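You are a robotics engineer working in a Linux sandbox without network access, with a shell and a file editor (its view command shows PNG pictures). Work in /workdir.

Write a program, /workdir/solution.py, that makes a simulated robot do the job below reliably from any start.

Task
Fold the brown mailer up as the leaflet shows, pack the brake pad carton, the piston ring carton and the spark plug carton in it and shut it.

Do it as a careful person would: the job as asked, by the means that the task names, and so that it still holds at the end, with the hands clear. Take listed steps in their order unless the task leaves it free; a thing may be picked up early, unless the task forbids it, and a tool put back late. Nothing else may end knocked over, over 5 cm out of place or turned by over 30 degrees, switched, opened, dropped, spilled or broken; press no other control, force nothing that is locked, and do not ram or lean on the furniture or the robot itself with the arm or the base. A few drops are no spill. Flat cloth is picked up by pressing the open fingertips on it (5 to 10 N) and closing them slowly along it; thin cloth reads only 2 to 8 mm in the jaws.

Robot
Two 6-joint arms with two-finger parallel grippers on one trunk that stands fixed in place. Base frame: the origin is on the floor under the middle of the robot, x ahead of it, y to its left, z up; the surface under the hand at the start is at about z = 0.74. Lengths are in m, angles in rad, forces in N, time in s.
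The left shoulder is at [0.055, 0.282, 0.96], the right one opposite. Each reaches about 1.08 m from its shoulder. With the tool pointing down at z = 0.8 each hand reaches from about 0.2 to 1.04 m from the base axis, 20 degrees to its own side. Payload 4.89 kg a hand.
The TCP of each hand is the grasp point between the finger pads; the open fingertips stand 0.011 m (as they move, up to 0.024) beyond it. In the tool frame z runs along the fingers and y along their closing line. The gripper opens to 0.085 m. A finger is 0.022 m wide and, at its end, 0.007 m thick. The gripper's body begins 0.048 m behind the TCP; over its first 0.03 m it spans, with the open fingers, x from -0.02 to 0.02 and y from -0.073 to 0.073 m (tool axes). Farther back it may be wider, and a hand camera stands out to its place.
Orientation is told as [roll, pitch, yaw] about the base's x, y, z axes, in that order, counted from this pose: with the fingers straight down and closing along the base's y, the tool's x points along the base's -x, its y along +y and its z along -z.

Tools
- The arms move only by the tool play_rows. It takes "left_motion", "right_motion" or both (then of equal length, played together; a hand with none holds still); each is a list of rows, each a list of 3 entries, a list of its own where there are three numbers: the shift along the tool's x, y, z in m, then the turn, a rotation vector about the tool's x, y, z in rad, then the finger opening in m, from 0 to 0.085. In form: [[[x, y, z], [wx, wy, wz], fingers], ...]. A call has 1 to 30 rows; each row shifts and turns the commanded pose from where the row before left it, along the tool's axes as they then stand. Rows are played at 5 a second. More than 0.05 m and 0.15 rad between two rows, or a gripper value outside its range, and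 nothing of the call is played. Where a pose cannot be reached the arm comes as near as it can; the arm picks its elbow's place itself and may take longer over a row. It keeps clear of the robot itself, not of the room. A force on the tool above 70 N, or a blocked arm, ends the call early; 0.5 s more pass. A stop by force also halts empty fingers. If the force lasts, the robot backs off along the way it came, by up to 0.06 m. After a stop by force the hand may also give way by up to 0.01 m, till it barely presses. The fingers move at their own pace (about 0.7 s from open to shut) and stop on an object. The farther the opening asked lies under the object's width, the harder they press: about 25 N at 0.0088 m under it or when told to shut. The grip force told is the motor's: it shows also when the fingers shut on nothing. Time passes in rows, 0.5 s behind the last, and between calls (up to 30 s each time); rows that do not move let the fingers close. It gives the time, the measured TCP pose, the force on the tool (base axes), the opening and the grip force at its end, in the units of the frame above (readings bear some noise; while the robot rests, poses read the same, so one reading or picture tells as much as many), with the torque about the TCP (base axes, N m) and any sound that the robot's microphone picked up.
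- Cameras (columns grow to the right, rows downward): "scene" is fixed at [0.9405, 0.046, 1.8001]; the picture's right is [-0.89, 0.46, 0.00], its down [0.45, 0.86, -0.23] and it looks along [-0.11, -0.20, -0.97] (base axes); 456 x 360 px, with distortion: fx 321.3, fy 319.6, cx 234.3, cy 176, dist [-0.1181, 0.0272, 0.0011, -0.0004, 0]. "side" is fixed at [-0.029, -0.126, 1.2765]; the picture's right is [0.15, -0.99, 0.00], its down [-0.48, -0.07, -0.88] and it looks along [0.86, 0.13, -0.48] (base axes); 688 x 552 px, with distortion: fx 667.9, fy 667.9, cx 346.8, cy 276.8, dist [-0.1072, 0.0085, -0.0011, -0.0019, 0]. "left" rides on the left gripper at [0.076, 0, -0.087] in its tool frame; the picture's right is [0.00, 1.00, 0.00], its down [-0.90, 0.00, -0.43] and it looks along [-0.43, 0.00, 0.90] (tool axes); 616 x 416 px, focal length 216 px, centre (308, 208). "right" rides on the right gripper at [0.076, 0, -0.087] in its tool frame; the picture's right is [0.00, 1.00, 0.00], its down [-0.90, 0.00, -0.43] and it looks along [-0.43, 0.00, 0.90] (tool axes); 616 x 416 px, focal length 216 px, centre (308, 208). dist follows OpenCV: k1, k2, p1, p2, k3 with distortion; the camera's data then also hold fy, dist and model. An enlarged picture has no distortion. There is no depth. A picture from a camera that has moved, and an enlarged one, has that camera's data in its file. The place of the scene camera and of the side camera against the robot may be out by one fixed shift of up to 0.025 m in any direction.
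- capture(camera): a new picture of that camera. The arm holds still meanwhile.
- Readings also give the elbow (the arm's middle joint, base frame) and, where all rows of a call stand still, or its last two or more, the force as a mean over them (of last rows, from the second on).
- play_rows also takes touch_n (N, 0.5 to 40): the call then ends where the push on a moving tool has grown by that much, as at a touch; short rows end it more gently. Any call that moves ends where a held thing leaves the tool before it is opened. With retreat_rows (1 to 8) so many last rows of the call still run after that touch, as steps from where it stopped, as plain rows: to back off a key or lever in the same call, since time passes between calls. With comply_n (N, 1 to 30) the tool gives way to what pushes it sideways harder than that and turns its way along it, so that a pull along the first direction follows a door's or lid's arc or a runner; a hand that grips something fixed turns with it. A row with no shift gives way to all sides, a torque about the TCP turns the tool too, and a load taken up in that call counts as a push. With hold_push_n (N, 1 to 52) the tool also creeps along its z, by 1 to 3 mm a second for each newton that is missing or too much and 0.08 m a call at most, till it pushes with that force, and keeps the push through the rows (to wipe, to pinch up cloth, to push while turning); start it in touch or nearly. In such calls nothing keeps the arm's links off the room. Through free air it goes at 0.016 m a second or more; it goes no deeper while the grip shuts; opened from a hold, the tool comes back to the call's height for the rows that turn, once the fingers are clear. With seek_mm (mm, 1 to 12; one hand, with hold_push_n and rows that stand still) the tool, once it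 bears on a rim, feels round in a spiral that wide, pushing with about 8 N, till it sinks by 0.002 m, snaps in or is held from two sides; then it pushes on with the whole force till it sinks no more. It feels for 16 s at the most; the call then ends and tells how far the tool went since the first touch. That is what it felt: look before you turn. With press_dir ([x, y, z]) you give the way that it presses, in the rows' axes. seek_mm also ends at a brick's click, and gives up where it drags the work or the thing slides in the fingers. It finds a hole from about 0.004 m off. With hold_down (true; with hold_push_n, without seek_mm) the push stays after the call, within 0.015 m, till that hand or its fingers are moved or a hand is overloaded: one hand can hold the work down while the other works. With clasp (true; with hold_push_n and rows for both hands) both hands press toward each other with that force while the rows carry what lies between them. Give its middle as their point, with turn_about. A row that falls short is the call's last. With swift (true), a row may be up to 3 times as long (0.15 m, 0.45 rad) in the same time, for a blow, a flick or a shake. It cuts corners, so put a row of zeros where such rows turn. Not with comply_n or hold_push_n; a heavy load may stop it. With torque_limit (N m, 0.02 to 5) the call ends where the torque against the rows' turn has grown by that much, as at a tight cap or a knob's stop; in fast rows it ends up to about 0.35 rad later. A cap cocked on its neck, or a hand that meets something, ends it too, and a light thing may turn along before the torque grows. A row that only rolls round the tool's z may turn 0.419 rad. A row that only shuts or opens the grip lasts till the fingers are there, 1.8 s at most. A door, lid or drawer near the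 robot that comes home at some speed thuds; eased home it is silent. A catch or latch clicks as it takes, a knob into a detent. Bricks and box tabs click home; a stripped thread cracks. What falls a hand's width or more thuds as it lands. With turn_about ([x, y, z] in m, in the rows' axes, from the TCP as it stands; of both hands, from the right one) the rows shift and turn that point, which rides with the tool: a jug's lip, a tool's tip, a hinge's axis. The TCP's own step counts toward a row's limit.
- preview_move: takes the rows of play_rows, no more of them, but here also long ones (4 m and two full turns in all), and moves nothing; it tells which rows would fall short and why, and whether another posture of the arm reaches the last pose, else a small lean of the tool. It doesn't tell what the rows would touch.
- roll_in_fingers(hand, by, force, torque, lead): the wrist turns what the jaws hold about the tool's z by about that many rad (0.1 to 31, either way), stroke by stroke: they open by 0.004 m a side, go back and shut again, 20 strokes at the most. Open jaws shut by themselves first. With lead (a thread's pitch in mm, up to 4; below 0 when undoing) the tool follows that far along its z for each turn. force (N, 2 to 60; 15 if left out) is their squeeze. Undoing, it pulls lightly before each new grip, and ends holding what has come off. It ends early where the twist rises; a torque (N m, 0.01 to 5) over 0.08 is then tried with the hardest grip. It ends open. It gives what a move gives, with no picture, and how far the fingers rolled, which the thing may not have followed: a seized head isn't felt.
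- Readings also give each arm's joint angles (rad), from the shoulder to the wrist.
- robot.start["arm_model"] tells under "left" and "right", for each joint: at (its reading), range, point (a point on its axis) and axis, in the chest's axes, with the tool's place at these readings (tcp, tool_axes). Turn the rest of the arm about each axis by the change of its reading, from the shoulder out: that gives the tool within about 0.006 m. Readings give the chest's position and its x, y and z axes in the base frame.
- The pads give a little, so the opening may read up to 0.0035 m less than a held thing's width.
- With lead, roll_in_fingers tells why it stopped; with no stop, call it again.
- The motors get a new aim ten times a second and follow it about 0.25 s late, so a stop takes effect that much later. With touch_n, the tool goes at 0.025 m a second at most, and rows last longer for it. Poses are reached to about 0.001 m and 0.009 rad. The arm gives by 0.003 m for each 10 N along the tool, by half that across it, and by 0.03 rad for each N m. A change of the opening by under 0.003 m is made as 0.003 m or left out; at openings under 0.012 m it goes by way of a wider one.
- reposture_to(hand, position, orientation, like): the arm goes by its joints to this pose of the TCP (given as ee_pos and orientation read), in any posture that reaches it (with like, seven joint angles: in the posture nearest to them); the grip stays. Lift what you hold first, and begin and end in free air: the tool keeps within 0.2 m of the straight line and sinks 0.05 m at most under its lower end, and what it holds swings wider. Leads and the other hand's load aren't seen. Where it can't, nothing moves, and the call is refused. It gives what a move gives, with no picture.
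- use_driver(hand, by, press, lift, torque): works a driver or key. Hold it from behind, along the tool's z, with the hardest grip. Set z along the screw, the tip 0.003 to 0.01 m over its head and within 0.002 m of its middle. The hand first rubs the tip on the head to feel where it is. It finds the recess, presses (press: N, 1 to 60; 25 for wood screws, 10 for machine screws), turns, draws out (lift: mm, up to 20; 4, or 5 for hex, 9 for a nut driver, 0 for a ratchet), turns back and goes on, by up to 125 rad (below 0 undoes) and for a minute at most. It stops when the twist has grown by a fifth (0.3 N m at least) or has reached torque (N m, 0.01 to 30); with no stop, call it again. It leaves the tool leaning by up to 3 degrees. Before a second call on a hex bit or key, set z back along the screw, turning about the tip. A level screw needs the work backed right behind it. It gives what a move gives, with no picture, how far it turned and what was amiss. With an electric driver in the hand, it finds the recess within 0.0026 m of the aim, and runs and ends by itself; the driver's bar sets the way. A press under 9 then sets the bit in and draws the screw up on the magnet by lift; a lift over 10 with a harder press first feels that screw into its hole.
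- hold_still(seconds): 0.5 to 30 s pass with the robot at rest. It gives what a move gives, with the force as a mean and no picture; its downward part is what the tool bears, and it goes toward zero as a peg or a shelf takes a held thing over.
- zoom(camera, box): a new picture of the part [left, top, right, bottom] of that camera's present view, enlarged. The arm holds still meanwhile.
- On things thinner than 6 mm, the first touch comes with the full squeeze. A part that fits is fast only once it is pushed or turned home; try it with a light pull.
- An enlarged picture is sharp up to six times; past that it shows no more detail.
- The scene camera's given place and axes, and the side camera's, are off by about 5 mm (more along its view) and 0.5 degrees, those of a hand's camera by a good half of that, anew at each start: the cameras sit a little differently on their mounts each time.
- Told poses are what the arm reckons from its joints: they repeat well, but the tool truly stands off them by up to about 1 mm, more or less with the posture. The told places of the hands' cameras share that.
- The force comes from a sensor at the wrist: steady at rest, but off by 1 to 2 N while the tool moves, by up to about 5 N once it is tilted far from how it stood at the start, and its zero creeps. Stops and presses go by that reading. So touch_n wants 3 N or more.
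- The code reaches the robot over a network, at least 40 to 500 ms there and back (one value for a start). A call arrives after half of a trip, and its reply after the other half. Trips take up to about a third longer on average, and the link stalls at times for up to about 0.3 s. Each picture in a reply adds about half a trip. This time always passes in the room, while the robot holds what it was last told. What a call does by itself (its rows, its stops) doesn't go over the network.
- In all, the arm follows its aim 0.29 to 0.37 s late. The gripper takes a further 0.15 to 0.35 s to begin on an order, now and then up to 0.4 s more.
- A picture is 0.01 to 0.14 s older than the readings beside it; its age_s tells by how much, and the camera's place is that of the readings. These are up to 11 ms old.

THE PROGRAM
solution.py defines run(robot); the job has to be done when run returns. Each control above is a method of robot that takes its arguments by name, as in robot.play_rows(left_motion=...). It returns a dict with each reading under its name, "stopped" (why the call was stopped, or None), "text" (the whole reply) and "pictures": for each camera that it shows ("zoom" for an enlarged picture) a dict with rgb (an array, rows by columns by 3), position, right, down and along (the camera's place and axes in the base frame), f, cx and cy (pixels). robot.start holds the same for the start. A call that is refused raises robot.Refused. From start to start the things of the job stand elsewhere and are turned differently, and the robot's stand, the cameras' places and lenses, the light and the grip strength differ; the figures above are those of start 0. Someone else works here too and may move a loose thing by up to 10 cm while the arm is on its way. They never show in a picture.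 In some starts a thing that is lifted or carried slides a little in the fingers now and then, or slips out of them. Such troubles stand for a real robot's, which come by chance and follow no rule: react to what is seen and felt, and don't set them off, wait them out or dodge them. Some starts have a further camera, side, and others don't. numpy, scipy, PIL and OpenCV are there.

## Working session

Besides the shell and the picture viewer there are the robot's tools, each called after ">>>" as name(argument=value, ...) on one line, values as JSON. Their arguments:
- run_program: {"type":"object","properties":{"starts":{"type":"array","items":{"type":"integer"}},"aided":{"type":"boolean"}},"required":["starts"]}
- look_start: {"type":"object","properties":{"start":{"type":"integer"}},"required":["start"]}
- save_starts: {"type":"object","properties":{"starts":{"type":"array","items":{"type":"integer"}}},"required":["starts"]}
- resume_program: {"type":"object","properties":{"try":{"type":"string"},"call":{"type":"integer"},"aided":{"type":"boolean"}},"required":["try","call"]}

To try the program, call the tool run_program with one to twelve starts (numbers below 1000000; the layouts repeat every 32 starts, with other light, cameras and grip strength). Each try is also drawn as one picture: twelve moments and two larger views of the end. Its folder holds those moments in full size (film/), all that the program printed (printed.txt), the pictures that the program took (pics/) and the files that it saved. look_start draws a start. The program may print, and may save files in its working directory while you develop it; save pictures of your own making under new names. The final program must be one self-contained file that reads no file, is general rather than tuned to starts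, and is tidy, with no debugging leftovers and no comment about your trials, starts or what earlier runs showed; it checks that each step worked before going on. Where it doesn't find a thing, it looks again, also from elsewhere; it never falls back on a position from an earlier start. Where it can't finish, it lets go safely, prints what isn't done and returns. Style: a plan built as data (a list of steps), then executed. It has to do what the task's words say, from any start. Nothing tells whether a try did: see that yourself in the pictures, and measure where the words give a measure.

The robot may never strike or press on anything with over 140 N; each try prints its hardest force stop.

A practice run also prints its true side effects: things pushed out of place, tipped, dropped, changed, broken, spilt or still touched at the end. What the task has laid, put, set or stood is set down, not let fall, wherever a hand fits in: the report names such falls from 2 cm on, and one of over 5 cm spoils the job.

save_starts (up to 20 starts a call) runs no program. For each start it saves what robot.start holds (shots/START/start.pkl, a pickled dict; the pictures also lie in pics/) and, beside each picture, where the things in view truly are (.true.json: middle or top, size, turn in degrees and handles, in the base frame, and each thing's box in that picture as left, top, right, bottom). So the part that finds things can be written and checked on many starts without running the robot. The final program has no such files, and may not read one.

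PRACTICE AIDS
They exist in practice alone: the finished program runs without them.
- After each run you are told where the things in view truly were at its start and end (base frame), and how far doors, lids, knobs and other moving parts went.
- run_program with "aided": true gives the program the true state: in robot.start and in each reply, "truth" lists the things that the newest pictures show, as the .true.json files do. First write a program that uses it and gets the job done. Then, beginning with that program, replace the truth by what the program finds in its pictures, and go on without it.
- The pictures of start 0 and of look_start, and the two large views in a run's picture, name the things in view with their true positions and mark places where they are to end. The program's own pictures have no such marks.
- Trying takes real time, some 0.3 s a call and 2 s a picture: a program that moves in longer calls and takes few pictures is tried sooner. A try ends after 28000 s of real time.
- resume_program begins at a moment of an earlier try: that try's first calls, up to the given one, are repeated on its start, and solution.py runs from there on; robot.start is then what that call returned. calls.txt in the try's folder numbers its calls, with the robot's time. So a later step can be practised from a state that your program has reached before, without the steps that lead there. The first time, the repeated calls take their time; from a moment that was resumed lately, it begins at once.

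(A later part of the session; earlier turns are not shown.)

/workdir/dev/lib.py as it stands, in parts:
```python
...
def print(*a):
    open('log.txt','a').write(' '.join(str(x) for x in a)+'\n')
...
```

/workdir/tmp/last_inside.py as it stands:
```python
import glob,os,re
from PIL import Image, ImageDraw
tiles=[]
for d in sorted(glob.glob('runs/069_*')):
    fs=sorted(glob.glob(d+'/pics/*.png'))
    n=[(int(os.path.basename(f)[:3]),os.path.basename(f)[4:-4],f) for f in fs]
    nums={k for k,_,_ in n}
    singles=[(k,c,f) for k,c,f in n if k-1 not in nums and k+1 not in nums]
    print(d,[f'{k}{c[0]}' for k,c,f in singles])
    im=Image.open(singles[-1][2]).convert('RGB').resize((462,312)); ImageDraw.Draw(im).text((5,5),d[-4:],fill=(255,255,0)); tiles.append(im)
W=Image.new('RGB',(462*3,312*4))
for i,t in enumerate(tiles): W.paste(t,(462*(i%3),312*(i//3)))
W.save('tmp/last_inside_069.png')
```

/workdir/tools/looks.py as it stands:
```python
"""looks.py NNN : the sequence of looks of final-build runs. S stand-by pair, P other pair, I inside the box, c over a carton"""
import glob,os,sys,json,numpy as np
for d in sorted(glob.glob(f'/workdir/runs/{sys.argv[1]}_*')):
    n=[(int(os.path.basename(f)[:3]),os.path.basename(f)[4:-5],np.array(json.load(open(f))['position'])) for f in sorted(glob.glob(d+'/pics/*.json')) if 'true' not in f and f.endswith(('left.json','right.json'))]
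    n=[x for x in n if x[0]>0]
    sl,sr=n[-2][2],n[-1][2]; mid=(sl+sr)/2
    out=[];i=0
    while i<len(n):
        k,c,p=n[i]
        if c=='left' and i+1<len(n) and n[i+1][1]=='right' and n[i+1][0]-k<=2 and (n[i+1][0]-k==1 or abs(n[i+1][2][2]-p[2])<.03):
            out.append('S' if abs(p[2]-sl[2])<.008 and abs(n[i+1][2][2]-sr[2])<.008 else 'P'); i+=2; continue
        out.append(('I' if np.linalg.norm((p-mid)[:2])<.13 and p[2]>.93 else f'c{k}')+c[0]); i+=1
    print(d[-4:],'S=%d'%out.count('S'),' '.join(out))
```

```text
truly, at the end (base frame, m): brown mailer middle [0.602, -0.08, 0.741], turned -48.0 degrees; brown mailer inside top [0.605, -0.078, 0.743], turned -48.0 degrees; piston ring carton middle [0.636, -0.117, 0.752], turned 42.0 degrees; spark plug carton middle [0.602, -0.078, 0.755], turned -138.0 degrees; brown mailer right wall top middle [0.665, -0.151, 0.794], turned to 93.2 degrees (shut 90.0, open 0.0); brown mailer left wall top middle [0.539, -0.009, 0.795], turned to 89.6 degrees (shut 90.0, open 0.0); brown mailer left back ear middle [0.563, 0.012, 0.766], turned to 89.5 degrees (shut 90.0, open 0.0); brown mailer right back ear middle [0.69, -0.13, 0.766], turned to 89.5 degrees (shut 90.0, open 0.0); brown mailer right outer wall middle [0.668, -0.154, 0.768], turned to 89.5 degrees (shut 90.0, open 0.0); brown mailer left outer wall middle [0.537, -0.007, 0.768], turned to 89.5 degrees (shut 90.0, open 0.0); brown mailer right inner wall middle [0.663, -0.149, 0.768], turned to 86.1 degrees (shut 90.0, open 0.0); brown mailer right lid wing middle [0.66, -0.146, 0.773], turned to 89.9 degrees (shut 90.0, open 0.0); brown mailer left inner wall middle [0.541, -0.012, 0.769], turned to 89.6 degrees (shut 90.0, open 0.0); brown mailer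 left lid wing middle [0.544, -0.015, 0.773], turned to 89.1 degrees (shut 90.0, open 0.0); brown mailer right front ear middle [0.64, -0.174, 0.767], turned to 89.5 degrees (shut 90.0, open 0.0); brown mailer left front ear middle [0.514, -0.031, 0.767], turned to 89.5 degrees (shut 90.0, open 0.0)
truly, parts that move: brown mailer left inner wall turns from 90 (shut) to 0 (open) degrees: 0 at the start, 0 to 108.3 on the way, 89.6 at the end; brown mailer left lid wing turns from 90 (shut) to 0 (open) degrees: 0 at the start, 0 to 171.9 on the way, 89.1 at the end; brown mailer left back ear turns from 90 (shut) to 0 (open) degrees: 0 at the start, -71.1 to 163.1 on the way, 89.5 at the end; brown mailer left wall top turns from 90 (shut) to 0 (open) degrees: 0 at the start, 0 to 96 on the way, 89.6 at the end; brown mailer front wall turns from 90 (shut) to 0 (open) degrees: 0 at the start, -2.9 to 134.5 on the way, 89.2 at the end; brown mailer left outer wall turns from 90 (shut) to 0 (open) degrees: -0 at the start, -0 to 90.5 on the way, 89.5 at the end; brown mailer right front ear turns from 90 (shut) to 0 (open) degrees: -0 at the start, -0.7 to 165.7 on the way, 89.5 at the end; brown mailer left front ear turns from 90 (shut) to 0 (open) degrees: -0 at the start, -0.7 to 171.5 on the way, 89.5 at the end
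The mailer is folded, packed and shut.

start 4112: the program ran to its end; ended at 597 s after 294 calls; force stops 0; side effects: none; picture: runs/079_start4112/film.png
truly, at the start (base frame, m): brown mailer middle [0.701, -0.097, 0.741], turned -33.0 degrees; brake pad carton middle [0.627, 0.173, 0.751], turned 79.0 degrees; brown mailer inside top [0.703, -0.094, 0.743], turned -33.0 degrees; piston ring carton middle [0.677, 0.268, 0.749], turned -39.0 degrees; spark plug carton middle [0.931, -0.331, 0.752], turned -61.0 degrees; brown mailer front wall middle [0.654, -0.168, 0.741], turned to 0.0 degrees (shut 90.0, open 0.0); brown mailer left front ear middle [0.553, -0.101, 0.741], turned to -0.0 degrees (shut 90.0, open 0.0); brown mailer left outer wall middle [0.596, -0.028, 0.741], turned to -0.0 degrees (shut 90.0, open 0.0); brown mailer right front ear middle [0.755, -0.234, 0.741], turned to -0.0 degrees (shut 90.0, open 0.0); brown mailer left wall top middle [0.571, -0.012, 0.741], turned to 0.0 degrees (shut 90.0, open 0.0); brown mailer left inner wall middle [0.547, 0.005, 0.741], turned to 0.0 degrees (shut 90.0, open 0.0); brown mailer left back ear middle [0.646, 0.04, 0.741], turned to 0.0 degrees (shut 90.0, open 0.0); brown mailer left lid wing middle [0.706, 0.104, 0.741], turned to 0.0 degrees (shut 90.0, open 0.0); brown mailer right outer wall middle [0.805, -0.166, 0.741], turned to -0.0 degrees (shut 90.0, open 0.0); brown mailer back wall middle [0.748, -0.025, 0.741], turned to -0.0 degrees (shut 90.0, open 0.0); brown mailer right wall top middle [0.83, -0.182, 0.741], turned to 0.0 degrees (shut 90.0, open 0.0)
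truly, at the end (base frame, m): brown mailer middle [0.61, -0.075, 0.741], turned -48.0 degrees; brake pad carton middle [0.578, -0.038, 0.754], turned -138.0 degrees; brown mailer inside top [0.613, -0.073, 0.743], turned -48.0 degrees; piston ring carton middle [0.645, -0.11, 0.752], turned 132.0 degrees; spark plug carton middle [0.612, -0.073, 0.755], turned -138.0 degrees; brown mailer right wall top middle [0.673, -0.146, 0.794], turned to 93.4 degrees (shut 90.0, open 0.0); brown mailer left wall top middle [0.546, -0.005, 0.795], turned to 88.5 degrees (shut 90.0, open 0.0); brown mailer right back ear middle [0.697, -0.124, 0.766], turned to 89.5 degrees (shut 90.0, open 0.0); brown mailer left back ear middle [0.57, 0.017, 0.766], turned to 89.5 degrees (shut 90.0, open 0.0); brown mailer right outer wall middle [0.676, -0.148, 0.768], turned to 89.5 degrees (shut 90.0, open 0.0); brown mailer left outer wall middle [0.543, -0.002, 0.768], turned to 89.5 degrees (shut 90.0, open 0.0); brown mailer right lid wing middle [0.668, -0.14, 0.773], turned to 89.3 degrees (shut 90.0, open 0.0); brown mailer right inner wall middle [0.671, -0.143, 0.768], turned to 85.8 degrees (shut 90.0, open 0.0); brown mailer left inner wall middle [0.548, -0.007, 0.769], turned to 90.7 degrees (shut 90.0, open 0.0); brown mailer left lid wing middle [0.551, -0.011, 0.773], turned to 90.1 degrees (shut 90.0, open 0.0); brown mailer right front ear middle [0.649, -0.168, 0.767], turned to 89.5 degrees (shut 90.0, open 0.0)
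truly, parts that move: brown mailer front wall turns from 90 (shut) to 0 (open) degrees: 0 at the start, -3 to 135.4 on the way, 89.1 at the end; brown mailer left front ear turns from 90 (shut) to 0 (open) degrees: -0 at the start, -2.1 to 172 on the way, 89.5 at the end; brown mailer left outer wall turns from 90 (shut) to 0 (open) degrees: -0 at the start, -0 to 90.5 on the way, 89.5 at the end; brown mailer right front ear turns from 90 (shut) to 0 (open) degrees: -0 at the start, -2.1 to 164.1 on the way, 89.5 at the end; brown mailer left wall top turns from 90 (shut) to 0 (open) degrees: 0 at the start, 0 to 96.4 on the way, 88.5 at the end; brown mailer left inner wall turns from 90 (shut) to 0 (open) degrees: 0 at the start, 0 to 108.8 on the way, 90.7 at the end; brown mailer left back ear turns from 90 (shut) to 0 (open) degrees: 0 at the start, -68.2 to 161 on the way, 89.5 at the end; brown mailer left lid wing turns from 90 (shut) to 0 (open) degrees: 0 at the start, 0 to 172 on the way, 90.1 at the end
The mailer is folded, packed and shut.

start 4113: the program ran to its end; ended at 552 s after 261 calls; force stops 0; side effects: none; picture: runs/079_start4113/film.png
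truly, at the start (base frame, m): brown mailer middle [0.723, -0.031, 0.741], turned -60.0 degrees; brake pad carton middle [0.573, 0.202, 0.751], turned 34.0 degrees; brown mailer inside top [0.726, -0.029, 0.743], turned -60.0 degrees; piston ring carton middle [0.697, 0.23, 0.749], turned 75.0 degrees; spark plug carton middle [1.019, -0.336, 0.752], turned -136.0 degrees; brown mailer left inner wall middle [0.631, 0.129, 0.741], turned to 0.0 degrees (shut 90.0, open 0.0); brown mailer left wall top middle [0.646, 0.103, 0.741], turned to 0.0 degrees (shut 90.0, open 0.0); brown mailer left front ear middle [0.59, 0.032, 0.741], turned to -0.0 degrees (shut 90.0, open 0.0); brown mailer left outer wall middle [0.661, 0.077, 0.741], turned to -0.0 degrees (shut 90.0, open 0.0); brown mailer front wall middle [0.649, -0.074, 0.741], turned to 0.0 degrees (shut 90.0, open 0.0); brown mailer right front ear middle [0.71, -0.178, 0.741], turned to -0.0 degrees (shut 90.0, open 0.0); brown mailer left back ear middle [0.736, 0.116, 0.741], turned to 0.0 degrees (shut 90.0, open 0.0); brown mailer right outer wall middle [0.785, -0.14, 0.741], turned to -0.0 degrees (shut 90.0, open 0.0); brown mailer right wall top middle [0.8, -0.165, 0.741], turned to 0.0 degrees (shut 90.0, open 0.0); brown mailer right inner wall middle [0.815, -0.191, 0.741], turned to 0.0 degrees (shut 90.0, open 0.0); brown mailer left lid wing middle [0.818, 0.146, 0.741], turned to 0.0 degrees (shut 90.0, open 0.0)
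truly, at the end (base frame, m): brown mailer middle [0.603, -0.083, 0.741], turned -47.0 degrees; brake pad carton middle [0.571, -0.043, 0.754], turned 43.0 degrees; brown mailer inside top [0.606, -0.08, 0.743], turned -47.0 degrees; piston ring carton middle [0.639, -0.116, 0.752], turned 133.0 degrees; spark plug carton middle [0.604, -0.079, 0.755], turned -137.0 degrees; brown mailer left wall top middle [0.538, -0.013, 0.794], turned to 91.2 degrees (shut 90.0, open 0.0); brown mailer right wall top middle [0.667, -0.153, 0.794], turned to 93.5 degrees (shut 90.0, open 0.0); brown mailer left back ear middle [0.562, 0.009, 0.766], turned to 89.5 degrees (shut 90.0, open 0.0); brown mailer right back ear middle [0.691, -0.131, 0.766], turned to 89.5 degrees (shut 90.0, open 0.0); brown mailer left outer wall middle [0.536, -0.01, 0.768], turned to 89.5 degrees (shut 90.0, open 0.0); brown mailer right outer wall middle [0.67, -0.155, 0.768], turned to 89.5 degrees (shut 90.0, open 0.0); brown mailer left inner wall middle [0.541, -0.015, 0.768], turned to 88.1 degrees (shut 90.0, open 0.0); brown mailer left lid wing middle [0.544, -0.019, 0.773], turned to 90.0 degrees (shut 90.0, open 0.0); brown mailer right inner wall middle [0.665, -0.15, 0.768], turned to 85.7 degrees (shut 90.0, open 0.0); brown mailer right lid wing middle [0.661, -0.147, 0.773], turned to 90.2 degrees (shut 90.0, open 0.0); brown mailer right front ear middle [0.643, -0.175, 0.767], turned to 89.5 degrees (shut 90.0, open 0.0)
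truly, parts that move: brown mailer left inner wall turns from 90 (shut) to 0 (open) degrees: 0 at the start, 0 to 107.6 on the way, 88.1 at the end; brown mailer left wall top turns from 90 (shut) to 0 (open) degrees: 0 at the start, 0 to 97.8 on the way, 91.2 at the end; brown mailer left front ear turns from 90 (shut) to 0 (open) degrees: -0 at the start, -1.3 to 172 on the way, 89.5 at the end; brown mailer left outer wall turns from 90 (shut) to 0 (open) degrees: -0 at the start, -0 to 90.5 on the way, 89.5 at the end; brown mailer front wall turns from 90 (shut) to 0 (open) degrees: 0 at the start, -2.9 to 134.9 on the way, 89.2 at the end; brown mailer right front ear turns from 90 (shut) to 0 (open) degrees: -0 at the start, -1.3 to 165 on the way, 89.5 at the end; brown mailer left back ear turns from 90 (shut) to 0 (open) degrees: 0 at the start, -69.6 to 161 on the way, 89.5 at the end; brown mailer right outer wall turns from 90 (shut) to 0 (open) degrees: -0 at the start, -0 to 90.5 on the way, 89.5 at the end
The mailer is folded, packed and shut.

start 4114: the program ran to its end; ended at 567 s after 277 calls; force stops 0; side effects: none; picture: runs/079_start4114/film.png
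truly, at the start (base frame, m): brown mailer middle [0.706, 0.006, 0.741], turned -63.0 degrees; brake pad carton middle [0.686, 0.256, 0.751], turned 76.0 degrees; brown mailer inside top [0.71, 0.008, 0.743], turned -63.0 degrees; piston ring carton middle [0.462, 0.069, 0.749], turned -90.0 degrees; spark plug carton middle [0.822, -0.309, 0.752], turned -52.0 degrees; brown mailer left inner wall middle [0.622, 0.17, 0.741], turned to 0.0 degrees (shut 90.0, open 0.0); brown mailer left wall top middle [0.636, 0.144, 0.741], turned to 0.0 degrees (shut 90.0, open 0.0); brown mailer left outer wall middle [0.649, 0.117, 0.741], turned to -0.0 degrees (shut 90.0, open 0.0); brown mailer left back ear middle [0.726, 0.152, 0.741], turned to 0.0 degrees (shut 90.0, open 0.0); brown mailer left front ear middle [0.576, 0.075, 0.741], turned to -0.0 degrees (shut 90.0, open 0.0); brown mailer right front ear middle [0.686, -0.14, 0.741], turned to -0.0 degrees (shut 90.0, open 0.0); brown mailer right inner wall middle [0.79, -0.158, 0.741], turned to 0.0 degrees (shut 90.0, open 0.0); brown mailer right wall top middle [0.777, -0.132, 0.741], turned to 0.0 degrees (shut 90.0, open 0.0); brown mailer left lid wing middle [0.81, 0.179, 0.741], turned to 0.0 degrees (shut 90.0, open 0.0); brown mailer right outer wall middle [0.763, -0.105, 0.741], turned to -0.0 degrees (shut 90.0, open 0.0); brown mailer back wall middle [0.782, 0.045, 0.741], turned to -0.0 degrees (shut 90.0, open 0.0)
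truly, at the end (base frame, m): brown mailer middle [0.609, -0.076, 0.741], turned -47.0 degrees; brake pad carton middle [0.577, -0.037, 0.754], turned -137.0 degrees; brown mailer inside top [0.612, -0.074, 0.743], turned -47.0 degrees; piston ring carton middle [0.644, -0.113, 0.752], turned 43.0 degrees; spark plug carton middle [0.611, -0.073, 0.755], turned -137.0 degrees; brown mailer right wall top middle [0.674, -0.146, 0.794], turned to 93.1 degrees (shut 90.0, open 0.0); brown mailer left wall top middle [0.544, -0.007, 0.794], turned to 90.8 degrees (shut 90.0, open 0.0); brown mailer right back ear middle [0.697, -0.123, 0.766], turned to 89.5 degrees (shut 90.0, open 0.0); brown mailer left back ear middle [0.567, 0.015, 0.766], turned to 89.5 degrees (shut 90.0, open 0.0); brown mailer right outer wall middle [0.676, -0.148, 0.768], turned to 89.5 degrees (shut 90.0, open 0.0); brown mailer left outer wall middle [0.541, -0.004, 0.768], turned to 89.5 degrees (shut 90.0, open 0.0); brown mailer right lid wing middle [0.668, -0.14, 0.773], turned to 89.9 degrees (shut 90.0, open 0.0); brown mailer right inner wall middle [0.671, -0.143, 0.768], turned to 86.1 degrees (shut 90.0, open 0.0); brown mailer left inner wall middle [0.546, -0.01, 0.768], turned to 88.5 degrees (shut 90.0, open 0.0); brown mailer left lid wing middle [0.549, -0.013, 0.773], turned to 90.0 degrees (shut 90.0, open 0.0); brown mailer right front ear middle [0.649, -0.169, 0.767], turned to 89.5 degrees (shut 90.0, open 0.0)
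truly, parts that move: brown mailer left inner wall turns from 90 (shut) to 0 (open) degrees: 0 at the start, 0 to 110 on the way, 88.5 at the end; brown mailer left wall top turns from 90 (shut) to 0 (open) degrees: 0 at the start, 0 to 94.4 on the way, 90.8 at the end; brown mailer left outer wall turns from 90 (shut) to 0 (open) degrees: -0 at the start, -0 to 90.5 on the way, 89.5 at the end; brown mailer left back ear turns from 90 (shut) to 0 (open) degrees: 0 at the start, -61.4 to 162 on the way, 89.5 at the end; brown mailer left front ear turns from 90 (shut) to 0 (open) degrees: -0 at the start, -2.6 to 172 on the way, 89.5 at the end; brown mailer right front ear turns from 90 (shut) to 0 (open) degrees: -0 at the start, -2.6 to 164.3 on the way, 89.5 at the end; brown mailer right inner wall turns from 90 (shut) to 0 (open) degrees: 0 at the start, 0 to 109.2 on the way, 86.1 at the end; brown mailer right wall top turns from 90 (shut) to 0 (open) degrees: 0 at the start, -0.6 to 98.8 on the way, 93.1 at the end
The mailer is folded, packed and shut.

start 4115: the program ran to its end; ended at 584 s after 248 calls; force stops 0; side effects: none; picture: runs/079_start4115/film.png
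truly, at the start (base frame, m): brown mailer middle [0.636, -0.119, 0.741], turned -60.0 degrees; brake pad carton middle [0.674, 0.156, 0.751], turned -73.0 degrees; brown mailer inside top [0.639, -0.117, 0.743], turned -60.0 degrees; piston ring carton middle [0.535, 0.149, 0.749], turned -15.0 degrees; spark plug carton middle [0.851, -0.279, 0.752], turned 121.0 degrees; brown mailer left inner wall middle [0.542, 0.04, 0.741], turned to 0.0 degrees (shut 90.0, open 0.0); brown mailer left wall top middle [0.557, 0.015, 0.741], turned to 0.0 degrees (shut 90.0, open 0.0); brown mailer front wall middle [0.562, -0.162, 0.741], turned to 0.0 degrees (shut 90.0, open 0.0); brown mailer right front ear middle [0.624, -0.265, 0.741], turned to -0.0 degrees (shut 90.0, open 0.0); brown mailer left back ear middle [0.647, 0.028, 0.741], turned to 0.0 degrees (shut 90.0, open 0.0); brown mailer left outer wall middle [0.572, -0.011, 0.741], turned to -0.0 degrees (shut 90.0, open 0.0); brown mailer left lid wing middle [0.729, 0.06, 0.741], turned to 0.0 degrees (shut 90.0, open 0.0); brown mailer left front ear middle [0.502, -0.057, 0.741], turned to -0.0 degrees (shut 90.0, open 0.0); brown mailer right outer wall middle [0.699, -0.226, 0.741], turned to -0.0 degrees (shut 90.0, open 0.0); brown mailer right wall top middle [0.714, -0.252, 0.741], turned to 0.0 degrees (shut 90.0, open 0.0); brown mailer right inner wall middle [0.729, -0.277, 0.741], turned to 0.0 degrees (shut 90.0, open 0.0)
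truly, at the end (base frame, m): brown mailer middle [0.578, -0.204, 0.741], turned -47.0 degrees; brake pad carton middle [0.544, -0.166, 0.754], turned 43.0 degrees; brown mailer inside top [0.581, -0.202, 0.743], turned -47.0 degrees; piston ring carton middle [0.614, -0.24, 0.752], turned -47.0 degrees; spark plug carton middle [0.579, -0.202, 0.755], turned 43.0 degrees; brown mailer right wall top middle [0.643, -0.274, 0.794], turned to 93.2 degrees (shut 90.0, open 0.0); brown mailer left wall top middle [0.513, -0.135, 0.794], turned to 90.7 degrees (shut 90.0, open 0.0); brown mailer right back ear middle [0.667, -0.251, 0.766], turned to 89.5 degrees (shut 90.0, open 0.0); brown mailer left back ear middle [0.537, -0.113, 0.766], turned to 89.5 degrees (shut 90.0, open 0.0); brown mailer right outer wall middle [0.646, -0.276, 0.768], turned to 89.5 degrees (shut 90.0, open 0.0); brown mailer left outer wall middle [0.511, -0.132, 0.768], turned to 89.5 degrees (shut 90.0, open 0.0); brown mailer right inner wall middle [0.641, -0.271, 0.768], turned to 86.0 degrees (shut 90.0, open 0.0); brown mailer right lid wing middle [0.637, -0.268, 0.773], turned to 91.2 degrees (shut 90.0, open 0.0); brown mailer left inner wall middle [0.516, -0.138, 0.768], turned to 88.5 degrees (shut 90.0, open 0.0); brown mailer left lid wing middle [0.518, -0.141, 0.773], turned to 89.9 degrees (shut 90.0, open 0.0); brown mailer right front ear middle [0.619, -0.297, 0.767], turned to 89.5 degrees (shut 90.0, open 0.0)
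truly, parts that move: brown mailer left inner wall turns from 90 (shut) to 0 (open) degrees: 0 at the start, 0 to 109.5 on the way, 88.5 at the end; brown mailer left wall top turns from 90 (shut) to 0 (open) degrees: 0 at the start, 0 to 99 on the way, 90.7 at the end; brown mailer front wall turns from 90 (shut) to 0 (open) degrees: 0 at the start, -3.2 to 134.5 on the way, 89.1 at the end; brown mailer right front ear turns from 90 (shut) to 0 (open) degrees: -0 at the start, -0.7 to 164.6 on the way, 89.5 at the end; brown mailer left back ear turns from 90 (shut) to 0 (open) degrees: 0 at the start, -69.9 to 161.2 on the way, 89.5 at the end; brown mailer left outer wall turns from 90 (shut) to 0 (open) degrees: -0 at the start, -0 to 90.5 on the way, 89.5 at the end; brown mailer left lid wing turns from 90 (shut) to 0 (open) degrees: 0 at the start, 0 to 170.7 on the way, 89.9 at the end; brown mailer left front ear turns from 90 (shut) to 0 (open) degrees: -0 at the start, -0.7 to 172 on the way, 89.5 at the end
The mailer is folded, packed and shut.

start 4116: the program ran to its end; ended at 686 s after 291 calls; force stops 0; side effects: none; picture: runs/079_start4116/film.png
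truly, at the start (base frame, m): brown mailer middle [0.694, -0.12, 0.741], turned -107.0 degrees; brake pad carton middle [0.605, 0.134, 0.751], turned 108.0 degrees; brown mailer inside top [0.698, -0.121, 0.743], turned -107.0 degrees; piston ring carton middle [0.501, 0.09, 0.749], turned 167.0 degrees; spark plug carton middle [1.043, -0.361, 0.752], turned 142.0 degrees; brown mailer left inner wall middle [0.748, 0.056, 0.741], turned to 0.0 degrees (shut 90.0, open 0.0); brown mailer left wall top middle [0.739, 0.028, 0.741], turned to 0.0 degrees (shut 90.0, open 0.0); brown mailer left front ear middle [0.649, 0.02, 0.741], turned to -0.0 degrees (shut 90.0, open 0.0); brown mailer left outer wall middle [0.73, 0.0, 0.741], turned to -0.0 degrees (shut 90.0, open 0.0); brown mailer right inner wall middle [0.64, -0.296, 0.741], turned to -0.0 degrees (shut 90.0, open 0.0); brown mailer right wall top middle [0.649, -0.268, 0.741], turned to -0.0 degrees (shut 90.0, open 0.0); brown mailer left back ear middle [0.81, -0.029, 0.741], turned to 0.0 degrees (shut 90.0, open 0.0); brown mailer right outer wall middle [0.658, -0.24, 0.741], turned to -0.0 degrees (shut 90.0, open 0.0); brown mailer right front ear middle [0.578, -0.211, 0.741], turned to -0.0 degrees (shut 90.0, open 0.0); brown mailer right back ear middle [0.739, -0.26, 0.741], turned to 0.0 degrees (shut 90.0, open 0.0); brown mailer front wall middle [0.612, -0.095, 0.741], turned to 0.0 degrees (shut 90.0, open 0.0)
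truly, at the end (base frame, m): brown mailer middle [0.623, -0.17, 0.741], turned -48.0 degrees; brake pad carton middle [0.591, -0.128, 0.754], turned -140.0 degrees; piston ring carton middle [0.659, -0.204, 0.752], turned -138.0 degrees; spark plug carton middle [0.625, -0.168, 0.755], turned -139.0 degrees; brown mailer right wall top middle [0.687, -0.241, 0.794], turned to 93.4 degrees (shut 90.0, open 0.0); brown mailer left wall top middle [0.56, -0.099, 0.795], turned to 89.5 degrees (shut 90.0, open 0.0); brown mailer right back ear middle [0.711, -0.219, 0.766], turned to 89.5 degrees (shut 90.0, open 0.0); brown mailer left back ear middle [0.584, -0.077, 0.766], turned to 89.5 degrees (shut 90.0, open 0.0); brown mailer right outer wall middle [0.689, -0.243, 0.768], turned to 89.5 degrees (shut 90.0, open 0.0); brown mailer left outer wall middle [0.558, -0.096, 0.768], turned to 89.5 degrees (shut 90.0, open 0.0); brown mailer right inner wall middle [0.684, -0.238, 0.768], turned to 85.9 degrees (shut 90.0, open 0.0); brown mailer right lid wing middle [0.681, -0.235, 0.773], turned to 91.3 degrees (shut 90.0, open 0.0); brown mailer left inner wall middle [0.563, -0.102, 0.769], turned to 89.8 degrees (shut 90.0, open 0.0); brown mailer left lid wing middle [0.566, -0.106, 0.773], turned to 91.7 degrees (shut 90.0, open 0.0); brown mailer right front ear middle [0.662, -0.263, 0.767], turned to 89.5 degrees (shut 90.0, open 0.0); brown mailer left front ear middle [0.535, -0.121, 0.767], turned to 89.5 degrees (shut 90.0, open 0.0)
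truly, parts that move: brown mailer left inner wall turns from 90 (shut) to 0 (open) degrees: 0 at the start, 0 to 109.7 on the way, 89.8 at the end; brown mailer left wall top turns from 90 (shut) to 0 (open) degrees: 0 at the start, 0 to 97.3 on the way, 89.5 at the end; brown mailer left front ear turns from 90 (shut) to 0 (open) degrees: -0 at the start, -1.4 to 172 on the way, 89.5 at the end; brown mailer left outer wall turns from 90 (shut) to 0 (open) degrees: -0 at the start, -0.1 to 90.5 on the way, 89.5 at the end; brown mailer right inner wall turns from 90 (shut) to 0 (open) degrees: -0 at the start, -0 to 109 on the way, 85.9 at the end; brown mailer right wall top turns from 90 (shut) to 0 (open) degrees: -0 at the start, -0.7 to 99.2 on the way, 93.4 at the end; brown mailer left back ear turns from 90 (shut) to 0 (open) degrees: 0 at the start, -57.2 to 160.9 on the way, 89.5 at the end; brown mailer right outer wall turns from 90 (shut) to 0 (open) degrees: -0 at the start, -0 to 90.5 on the way, 89.5 at the end
The mailer is folded, packed and shut.

start 4117: the program ran to its end; ended at 631 s after 305 calls; force stops 0; side effects: none; picture: runs/079_start4117/film.png
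truly, at the start (base frame, m): brown mailer middle [0.704, -0.081, 0.741], turned -171.0 degrees; brake pad carton middle [0.618, 0.107, 0.751], turned -77.0 degrees; brown mailer inside top [0.705, -0.084, 0.743], turned -171.0 degrees; piston ring carton middle [0.783, 0.128, 0.749], turned 159.0 degrees; spark plug carton middle [0.963, -0.275, 0.752], turned -162.0 degrees; brown mailer right back ear middle [0.599, -0.183, 0.741], turned to 0.0 degrees (shut 90.0, open 0.0); brown mailer right lid wing middle [0.628, -0.267, 0.741], turned to 0.0 degrees (shut 90.0, open 0.0); brown mailer right wall top middle [0.552, -0.106, 0.741], turned to 0.0 degrees (shut 90.0, open 0.0); brown mailer right outer wall middle [0.581, -0.101, 0.741], turned to -0.0 degrees (shut 90.0, open 0.0); brown mailer right inner wall middle [0.523, -0.111, 0.741], turned to 0.0 degrees (shut 90.0, open 0.0); brown mailer back wall middle [0.718, -0.165, 0.741], turned to -0.0 degrees (shut 90.0, open 0.0); brown mailer lid middle [0.732, -0.248, 0.741], turned to -0.0 degrees (shut 90.0, open 0.0); brown mailer tuck flap middle [0.745, -0.327, 0.741], turned to -0.0 degrees (shut 90.0, open 0.0); brown mailer right front ear middle [0.571, -0.017, 0.741], turned to -0.0 degrees (shut 90.0, open 0.0); brown mailer front wall middle [0.69, 0.004, 0.741], turned to 0.0 degrees (shut 90.0, open 0.0); brown mailer left lid wing middle [0.837, -0.232, 0.741], turned to 0.0 degrees (shut 90.0, open 0.0)
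truly, at the end (base frame, m): brown mailer middle [0.629, -0.168, 0.741], turned -47.0 degrees; brake pad carton middle [0.597, -0.127, 0.754], turned 43.0 degrees; brown mailer inside top [0.632, -0.165, 0.743], turned -47.0 degrees; piston ring carton middle [0.666, -0.2, 0.752], turned -137.0 degrees; spark plug carton middle [0.631, -0.163, 0.755], turned -136.0 degrees; brown mailer right wall top middle [0.694, -0.238, 0.794], turned to 91.1 degrees (shut 90.0, open 0.0); brown mailer left wall top middle [0.564, -0.098, 0.795], turned to 85.1 degrees (shut 90.0, open 0.0); brown mailer right back ear middle [0.717, -0.216, 0.766], turned to 89.5 degrees (shut 90.0, open 0.0); brown mailer left back ear middle [0.588, -0.076, 0.766], turned to 89.5 degrees (shut 90.0, open 0.0); brown mailer right outer wall middle [0.696, -0.24, 0.768], turned to 89.5 degrees (shut 90.0, open 0.0); brown mailer left outer wall middle [0.562, -0.096, 0.768], turned to 89.5 degrees (shut 90.0, open 0.0); brown mailer right inner wall middle [0.691, -0.235, 0.768], turned to 88.1 degrees (shut 90.0, open 0.0); brown mailer right lid wing middle [0.688, -0.232, 0.773], turned to 90.0 degrees (shut 90.0, open 0.0); brown mailer left inner wall middle [0.567, -0.101, 0.769], turned to 94.1 degrees (shut 90.0, open 0.0); brown mailer left lid wing middle [0.57, -0.104, 0.773], turned to 90.4 degrees (shut 90.0, open 0.0); brown mailer right front ear middle [0.669, -0.261, 0.767], turned to 89.5 degrees (shut 90.0, open 0.0)
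truly, parts that move: brown mailer right back ear turns from 90 (shut) to 0 (open) degrees: 0 at the start, -53 to 163.6 on the way, 89.5 at the end; brown mailer right lid wing turns from 90 (shut) to 0 (open) degrees: 0 at the start, 0 to 172 on the way, 90 at the end; brown mailer right wall top turns from 90 (shut) to 0 (open) degrees: 0 at the start, -0.7 to 98.9 on the way, 91.1 at the end; brown mailer right outer wall turns from 90 (shut) to 0 (open) degrees: -0 at the start, -0 to 90.5 on the way, 89.5 at the end; brown mailer right inner wall turns from 90 (shut) to 0 (open) degrees: 0 at the start, 0 to 107.4 on the way, 88.1 at the end; brown mailer back wall turns from 90 (shut) to 0 (open) degrees: -0 at the start, -0.1 to 155.9 on the way, 91.2 at the end; brown mailer lid turns from 90 (shut) to 0 (open) degrees: -0 at the start, -7 to 91.1 on the way, 91 at the end; brown mailer tuck flap turns from 90 (shut) to 0 (open) degrees: -0 at the start, -0.1 to 116.4 on the way, 88.5 at the end
The mailer is folded, packed and shut.
```

```bash
cd /workdir && python3 tools/looks.py 079; sed 's/069/079/g' tmp/last_inside.py > tmp/last_inside79.py && python3 tmp/last_inside79.py >/dev/null
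cat > tmp/ends.py <<'E'
import glob
from PIL import Image, ImageDraw
ds=sorted(glob.glob('runs/078_*')+glob.glob('runs/079_*'))
W=Image.new('RGB',(400*4,270*6))
for i,d in enumerate(ds):
    fs=[f for f in sorted(glob.glob(d+'/pics/*.png')) if 'right' in f or 'left' in f]
    im=Image.open(fs[-1]).convert('RGB').resize((400,270)); ImageDraw.Draw(im).text((5,5),d[-4:],fill=(255,255,0))
    W.paste(im,(400*(i%4),270*(i//4)))
W.save('tmp/ends.png')
E
python3 tmp/ends.py; cat tools/sheet.py; python3 tools/sheet.py runs/078_start4100 slip4100 205 215 216 218 223 246 255 256 258 263
```

```text
4097 S=17 P P c13l P P P P P S S S S S S S S c188l S Il S Il Il S c220l Il Il S c242r Ir S S S S S
4099 S=18 P P c13l P c31l c34l P P P P P S S S S S S S S c205l Il Il S c228l S Il S P S c252l Il Il S c274r Ir S S S S S
4108 S=17 P P c13l P c32l P P P S S S S S S S S c194l Il Il S c217l Il Il S c240r S Il S c258r Ir S S S S S
4109 S=15 P P c13l P c31l P P P P P S S S S S S S S c202l Il Il S c225l c227l Il Il S c250r Ir S S S S S
4110 S=15 P P c13l P c31l P P P P P S S S S S S S S c204l Il Il S c227l c229l Il Il S c251r Ir S S S S S
4111 S=15 P P c12l P c30l P P P P P S S S S S S S S c202l Il Il S c225l Il Il S c248r Ir S S S S S
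4112 S=15 P P c13l P P c33l P P c54l P P P P P S S S S S S S S c222l Il Il S c244l c247l Il Il S c269r Ir S S S S S
4113 S=15 P P c13l P c31l P P P S S S S S S S S c190l Il Il S c213l Il Il S c236r Ir S S S S S
4114 S=15 P P c13l P c31l c33l P c52r P P P S S S S S S S S c207l Il Il S c230l Il Il S c253r Ir S S S S S
4115 S=15 P P c13l P P P S S S S S S S S c179l Il Il S c202l Il Il S c225r Ir S S S S S
4116 S=17 P P c13l P P P c48l P P P S S S S S S S S c207l Il Il S c230l S Il S c248l Il Il S c271r Ir S S S S S
4117 S=17 P P c13l P c31l P P P P P P P S S S S S S S S c218l Il Il S c241l Il Il S c263r S Il S c281r Ir S S S S S
"""sheet.py RUN out k k k ..."""
import glob,os,sys
from PIL import Image, ImageDraw
t=[]
for k in sys.argv[3:]:
    for f in sorted(glob.glob(f'/workdir/runs/{sys.argv[1]}/pics/{int(k):03d}_*.png')):
        im=Image.open(f).convert('RGB').resize((400,270)); ImageDraw.Draw(im).text((5,5),os.path.basename(f),fill=(255,255,0)); t.append(im)
W=Image.new('RGB',(400*3,270*((len(t)+2)//3)))
for i,x in enumerate(t): W.paste(x,(400*(i%3),270*(i//3)))
W.save(f'/workdir/tmp/{sys.argv[2]}.png')Traceback (most recent call last):
    fh = fp.fileno()
         ^^^^^^^^^
AttributeError: '_idat' object has no attribute 'fileno'

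During handling of the above exception, another exception occurred:

Traceback (most recent call last):
  File "/workdir/tools/sheet.py", line 10, in <module>
    W.save(f'/workdir/tmp/{sys.argv[2]}.png')
    ~~~~~~^^^^^^^^^^^^^^^^^^^^^^^^^^^^^^^^^^^
ValueError: cannot write empty image
```

View /workdir/tmp/last_inside_079.png

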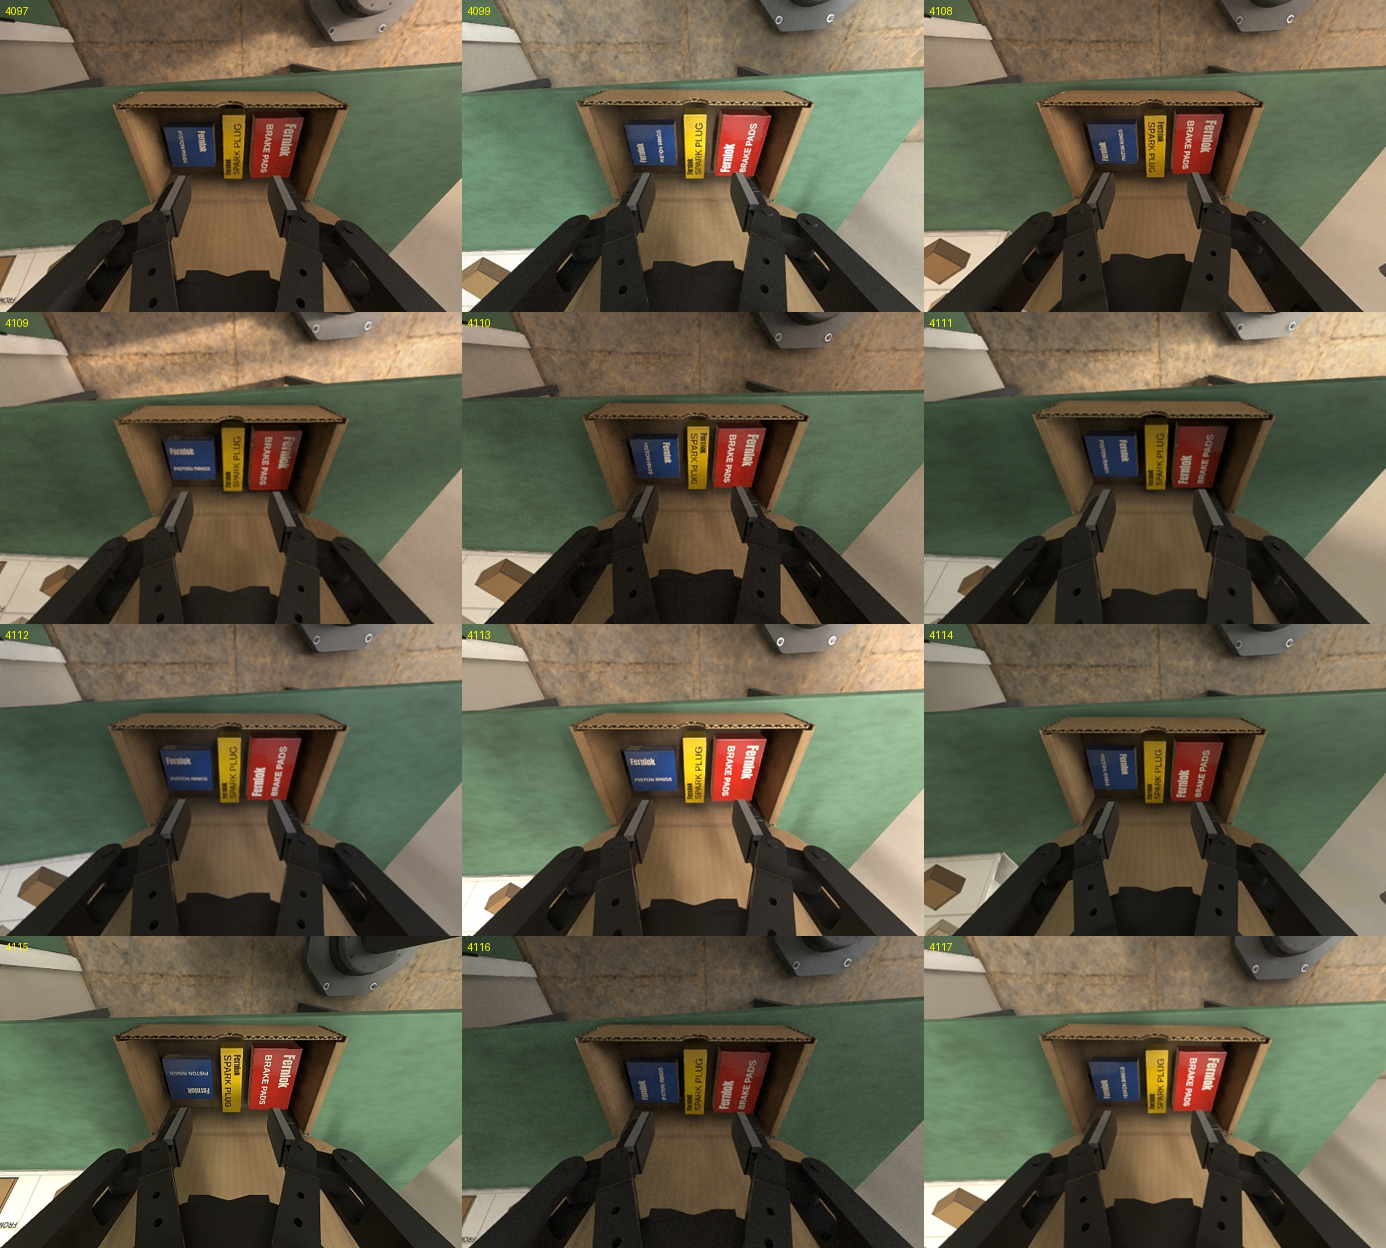

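View /workdir/tmp/ends.png

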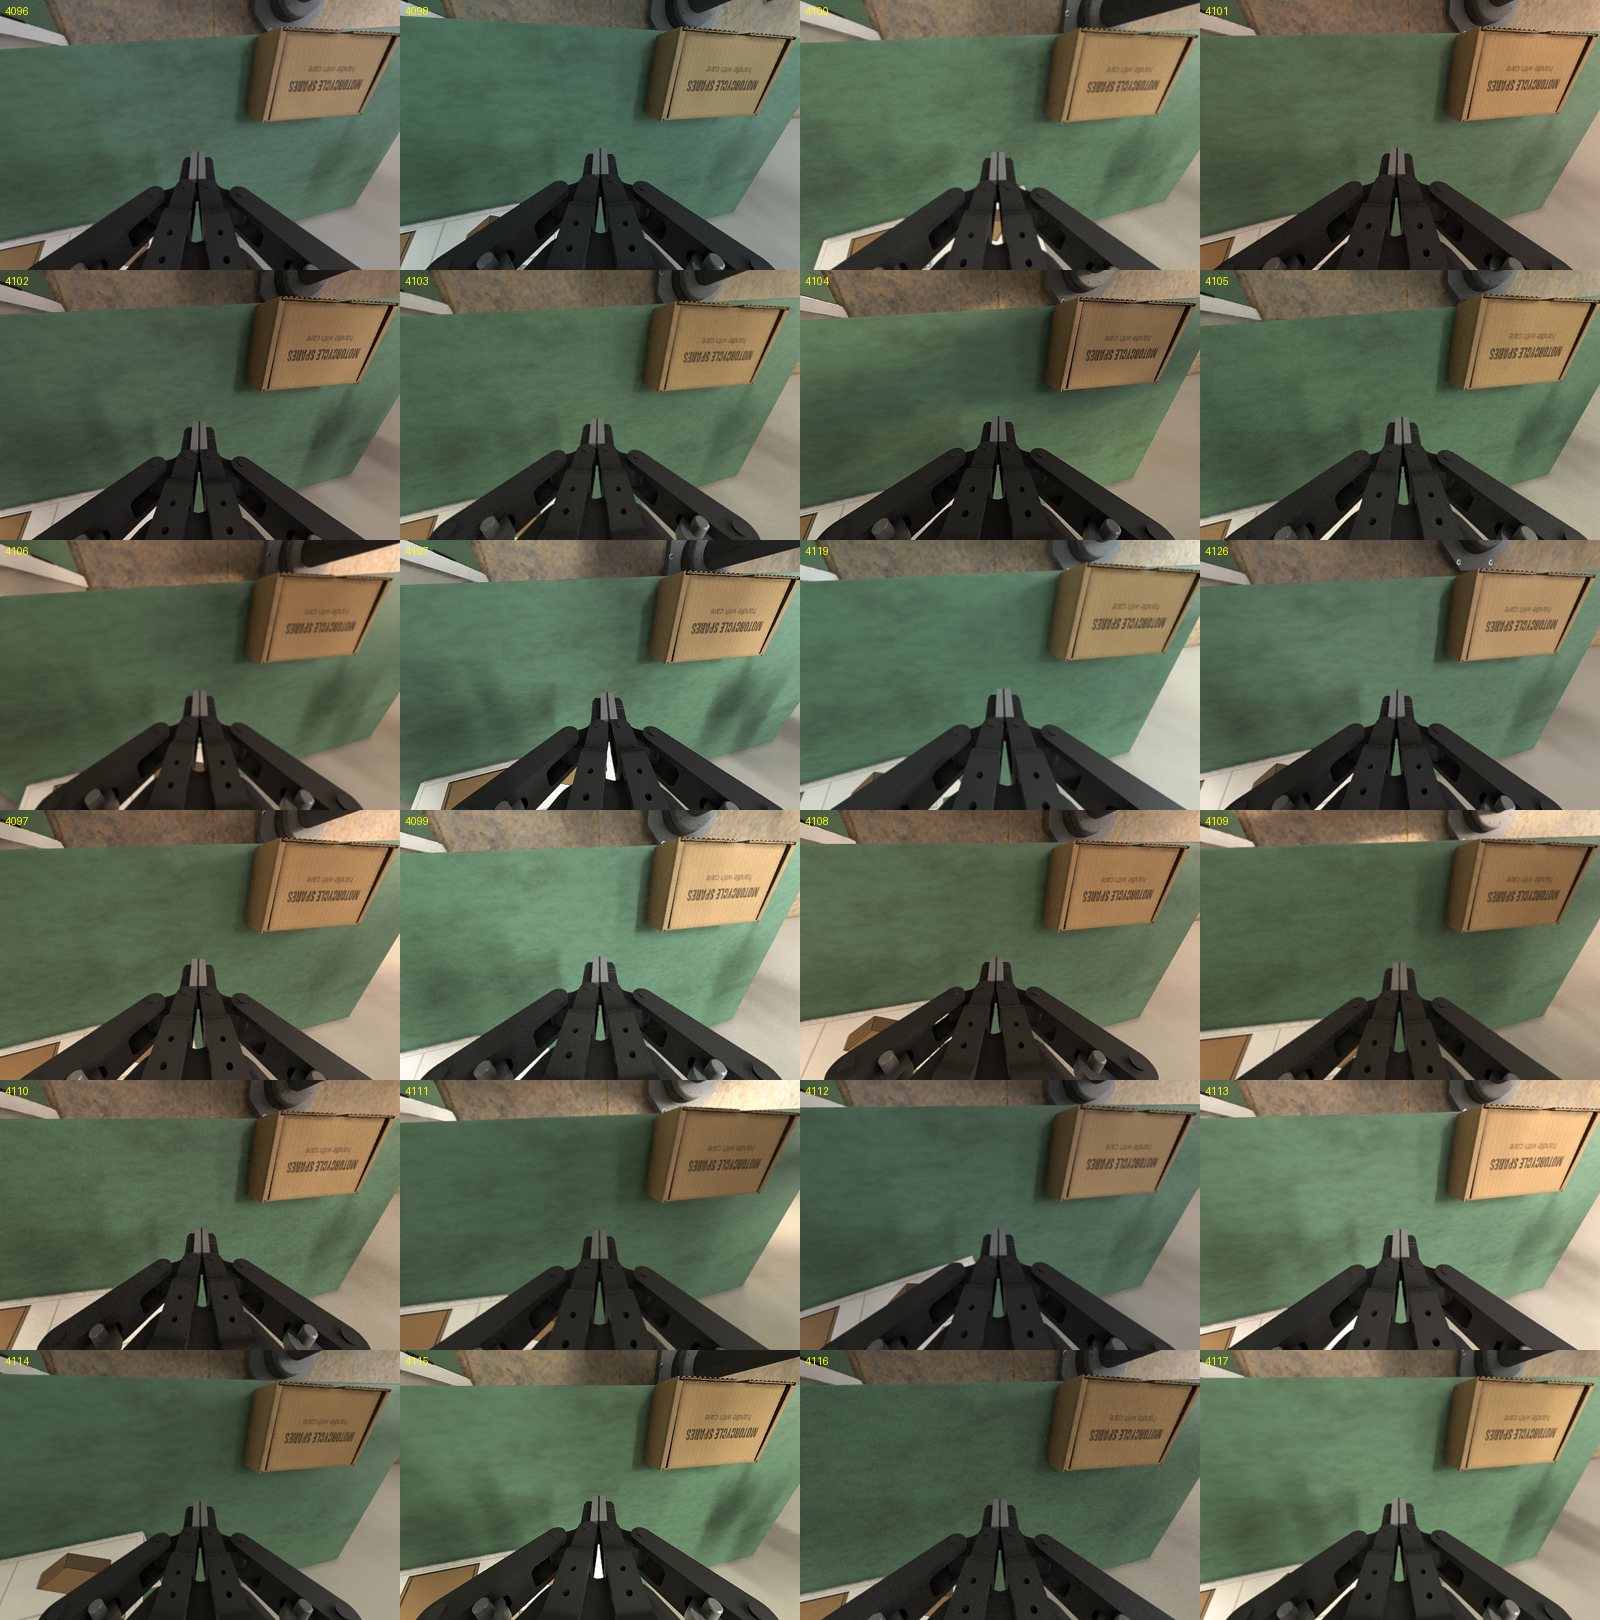

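```bash
cd /workdir && cat > tmp/slips.py <<'E'
import glob,os
from PIL import Image, ImageDraw
cases=[('078_start4100',205,223),('078_start4100',246,263),('079_start4097',188,220),('079_start4099',228,252),('079_start4108',240,258),('079_start4116',230,248),('079_start4117',263,281),('079_start4112',13,33),('079_start4112',33,54)]
W=Image.new('RGB',(300*5,203*len(cases)))
for r,(d,a,b) in enumerate(cases):
    fs=[f for f in sorted(glob.glob(f'runs/{d}/pics/*.png')) if a<=int(os.path.basename(f)[:3])<=b]
    print(d,[os.path.basename(f)[:-4] for f in fs])
    hand=os.path.basename(fs[0])[4:-4]
    same=[f for f in fs if hand in os.path.basename(f)]
    pick=same[:4]+same[-1:] if len(same)>5 else same
    for i,f in enumerate(pick):
        im=Image.open(f).convert('RGB').resize((300,203)); ImageDraw.Draw(im).text((5,5),d[-4:]+' '+os.path.basename(f),fill=(255,255,0))
        W.paste(im,(300*i,203*r))
W.save('tmp/slips.png')
E
python3 tmp/slips.py; md5sum solution.py runs/079_start4117/solution.py; grep -n -i -E "open\(|truth|pickle|\.save\(|imwrite|start [0-9]|trial" solution.py
```

```text
078_start4100 ['205_left', '215_left', '216_right', '218_left', '220_left', '221_right', '223_left']
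078_start4100 ['246_right', '255_left', '256_right', '258_left', '260_left', '261_right', '263_right']
079_start4097 ['188_left', '199_left', '200_right', '202_left', '204_left', '205_right', '208_left', '214_left', '216_left', '217_right', '220_left']
079_start4099 ['228_left', '237_left', '238_right', '240_left', '242_left', '243_right', '245_left', '246_right', '249_left', '250_right', '252_left']
079_start4108 ['240_right', '249_left', '250_right', '252_left', '255_left', '256_right', '258_right']
079_start4116 ['230_left', '239_left', '240_right', '243_left', '245_left', '246_right', '248_left']
079_start4117 ['263_right', '273_left', '274_right', '276_left', '278_left', '279_right', '281_right']
079_start4112 ['013_left', '024_left', '025_right', '028_left', '029_right', '033_left']
079_start4112 ['033_left', '045_left', '046_right', '049_left', '050_right', '054_left']
4bd3b2238c7485a74eeb9a837967bdd5  solution.py
4bd3b2238c7485a74eeb9a837967bdd5  runs/079_start4117/solution.py
```

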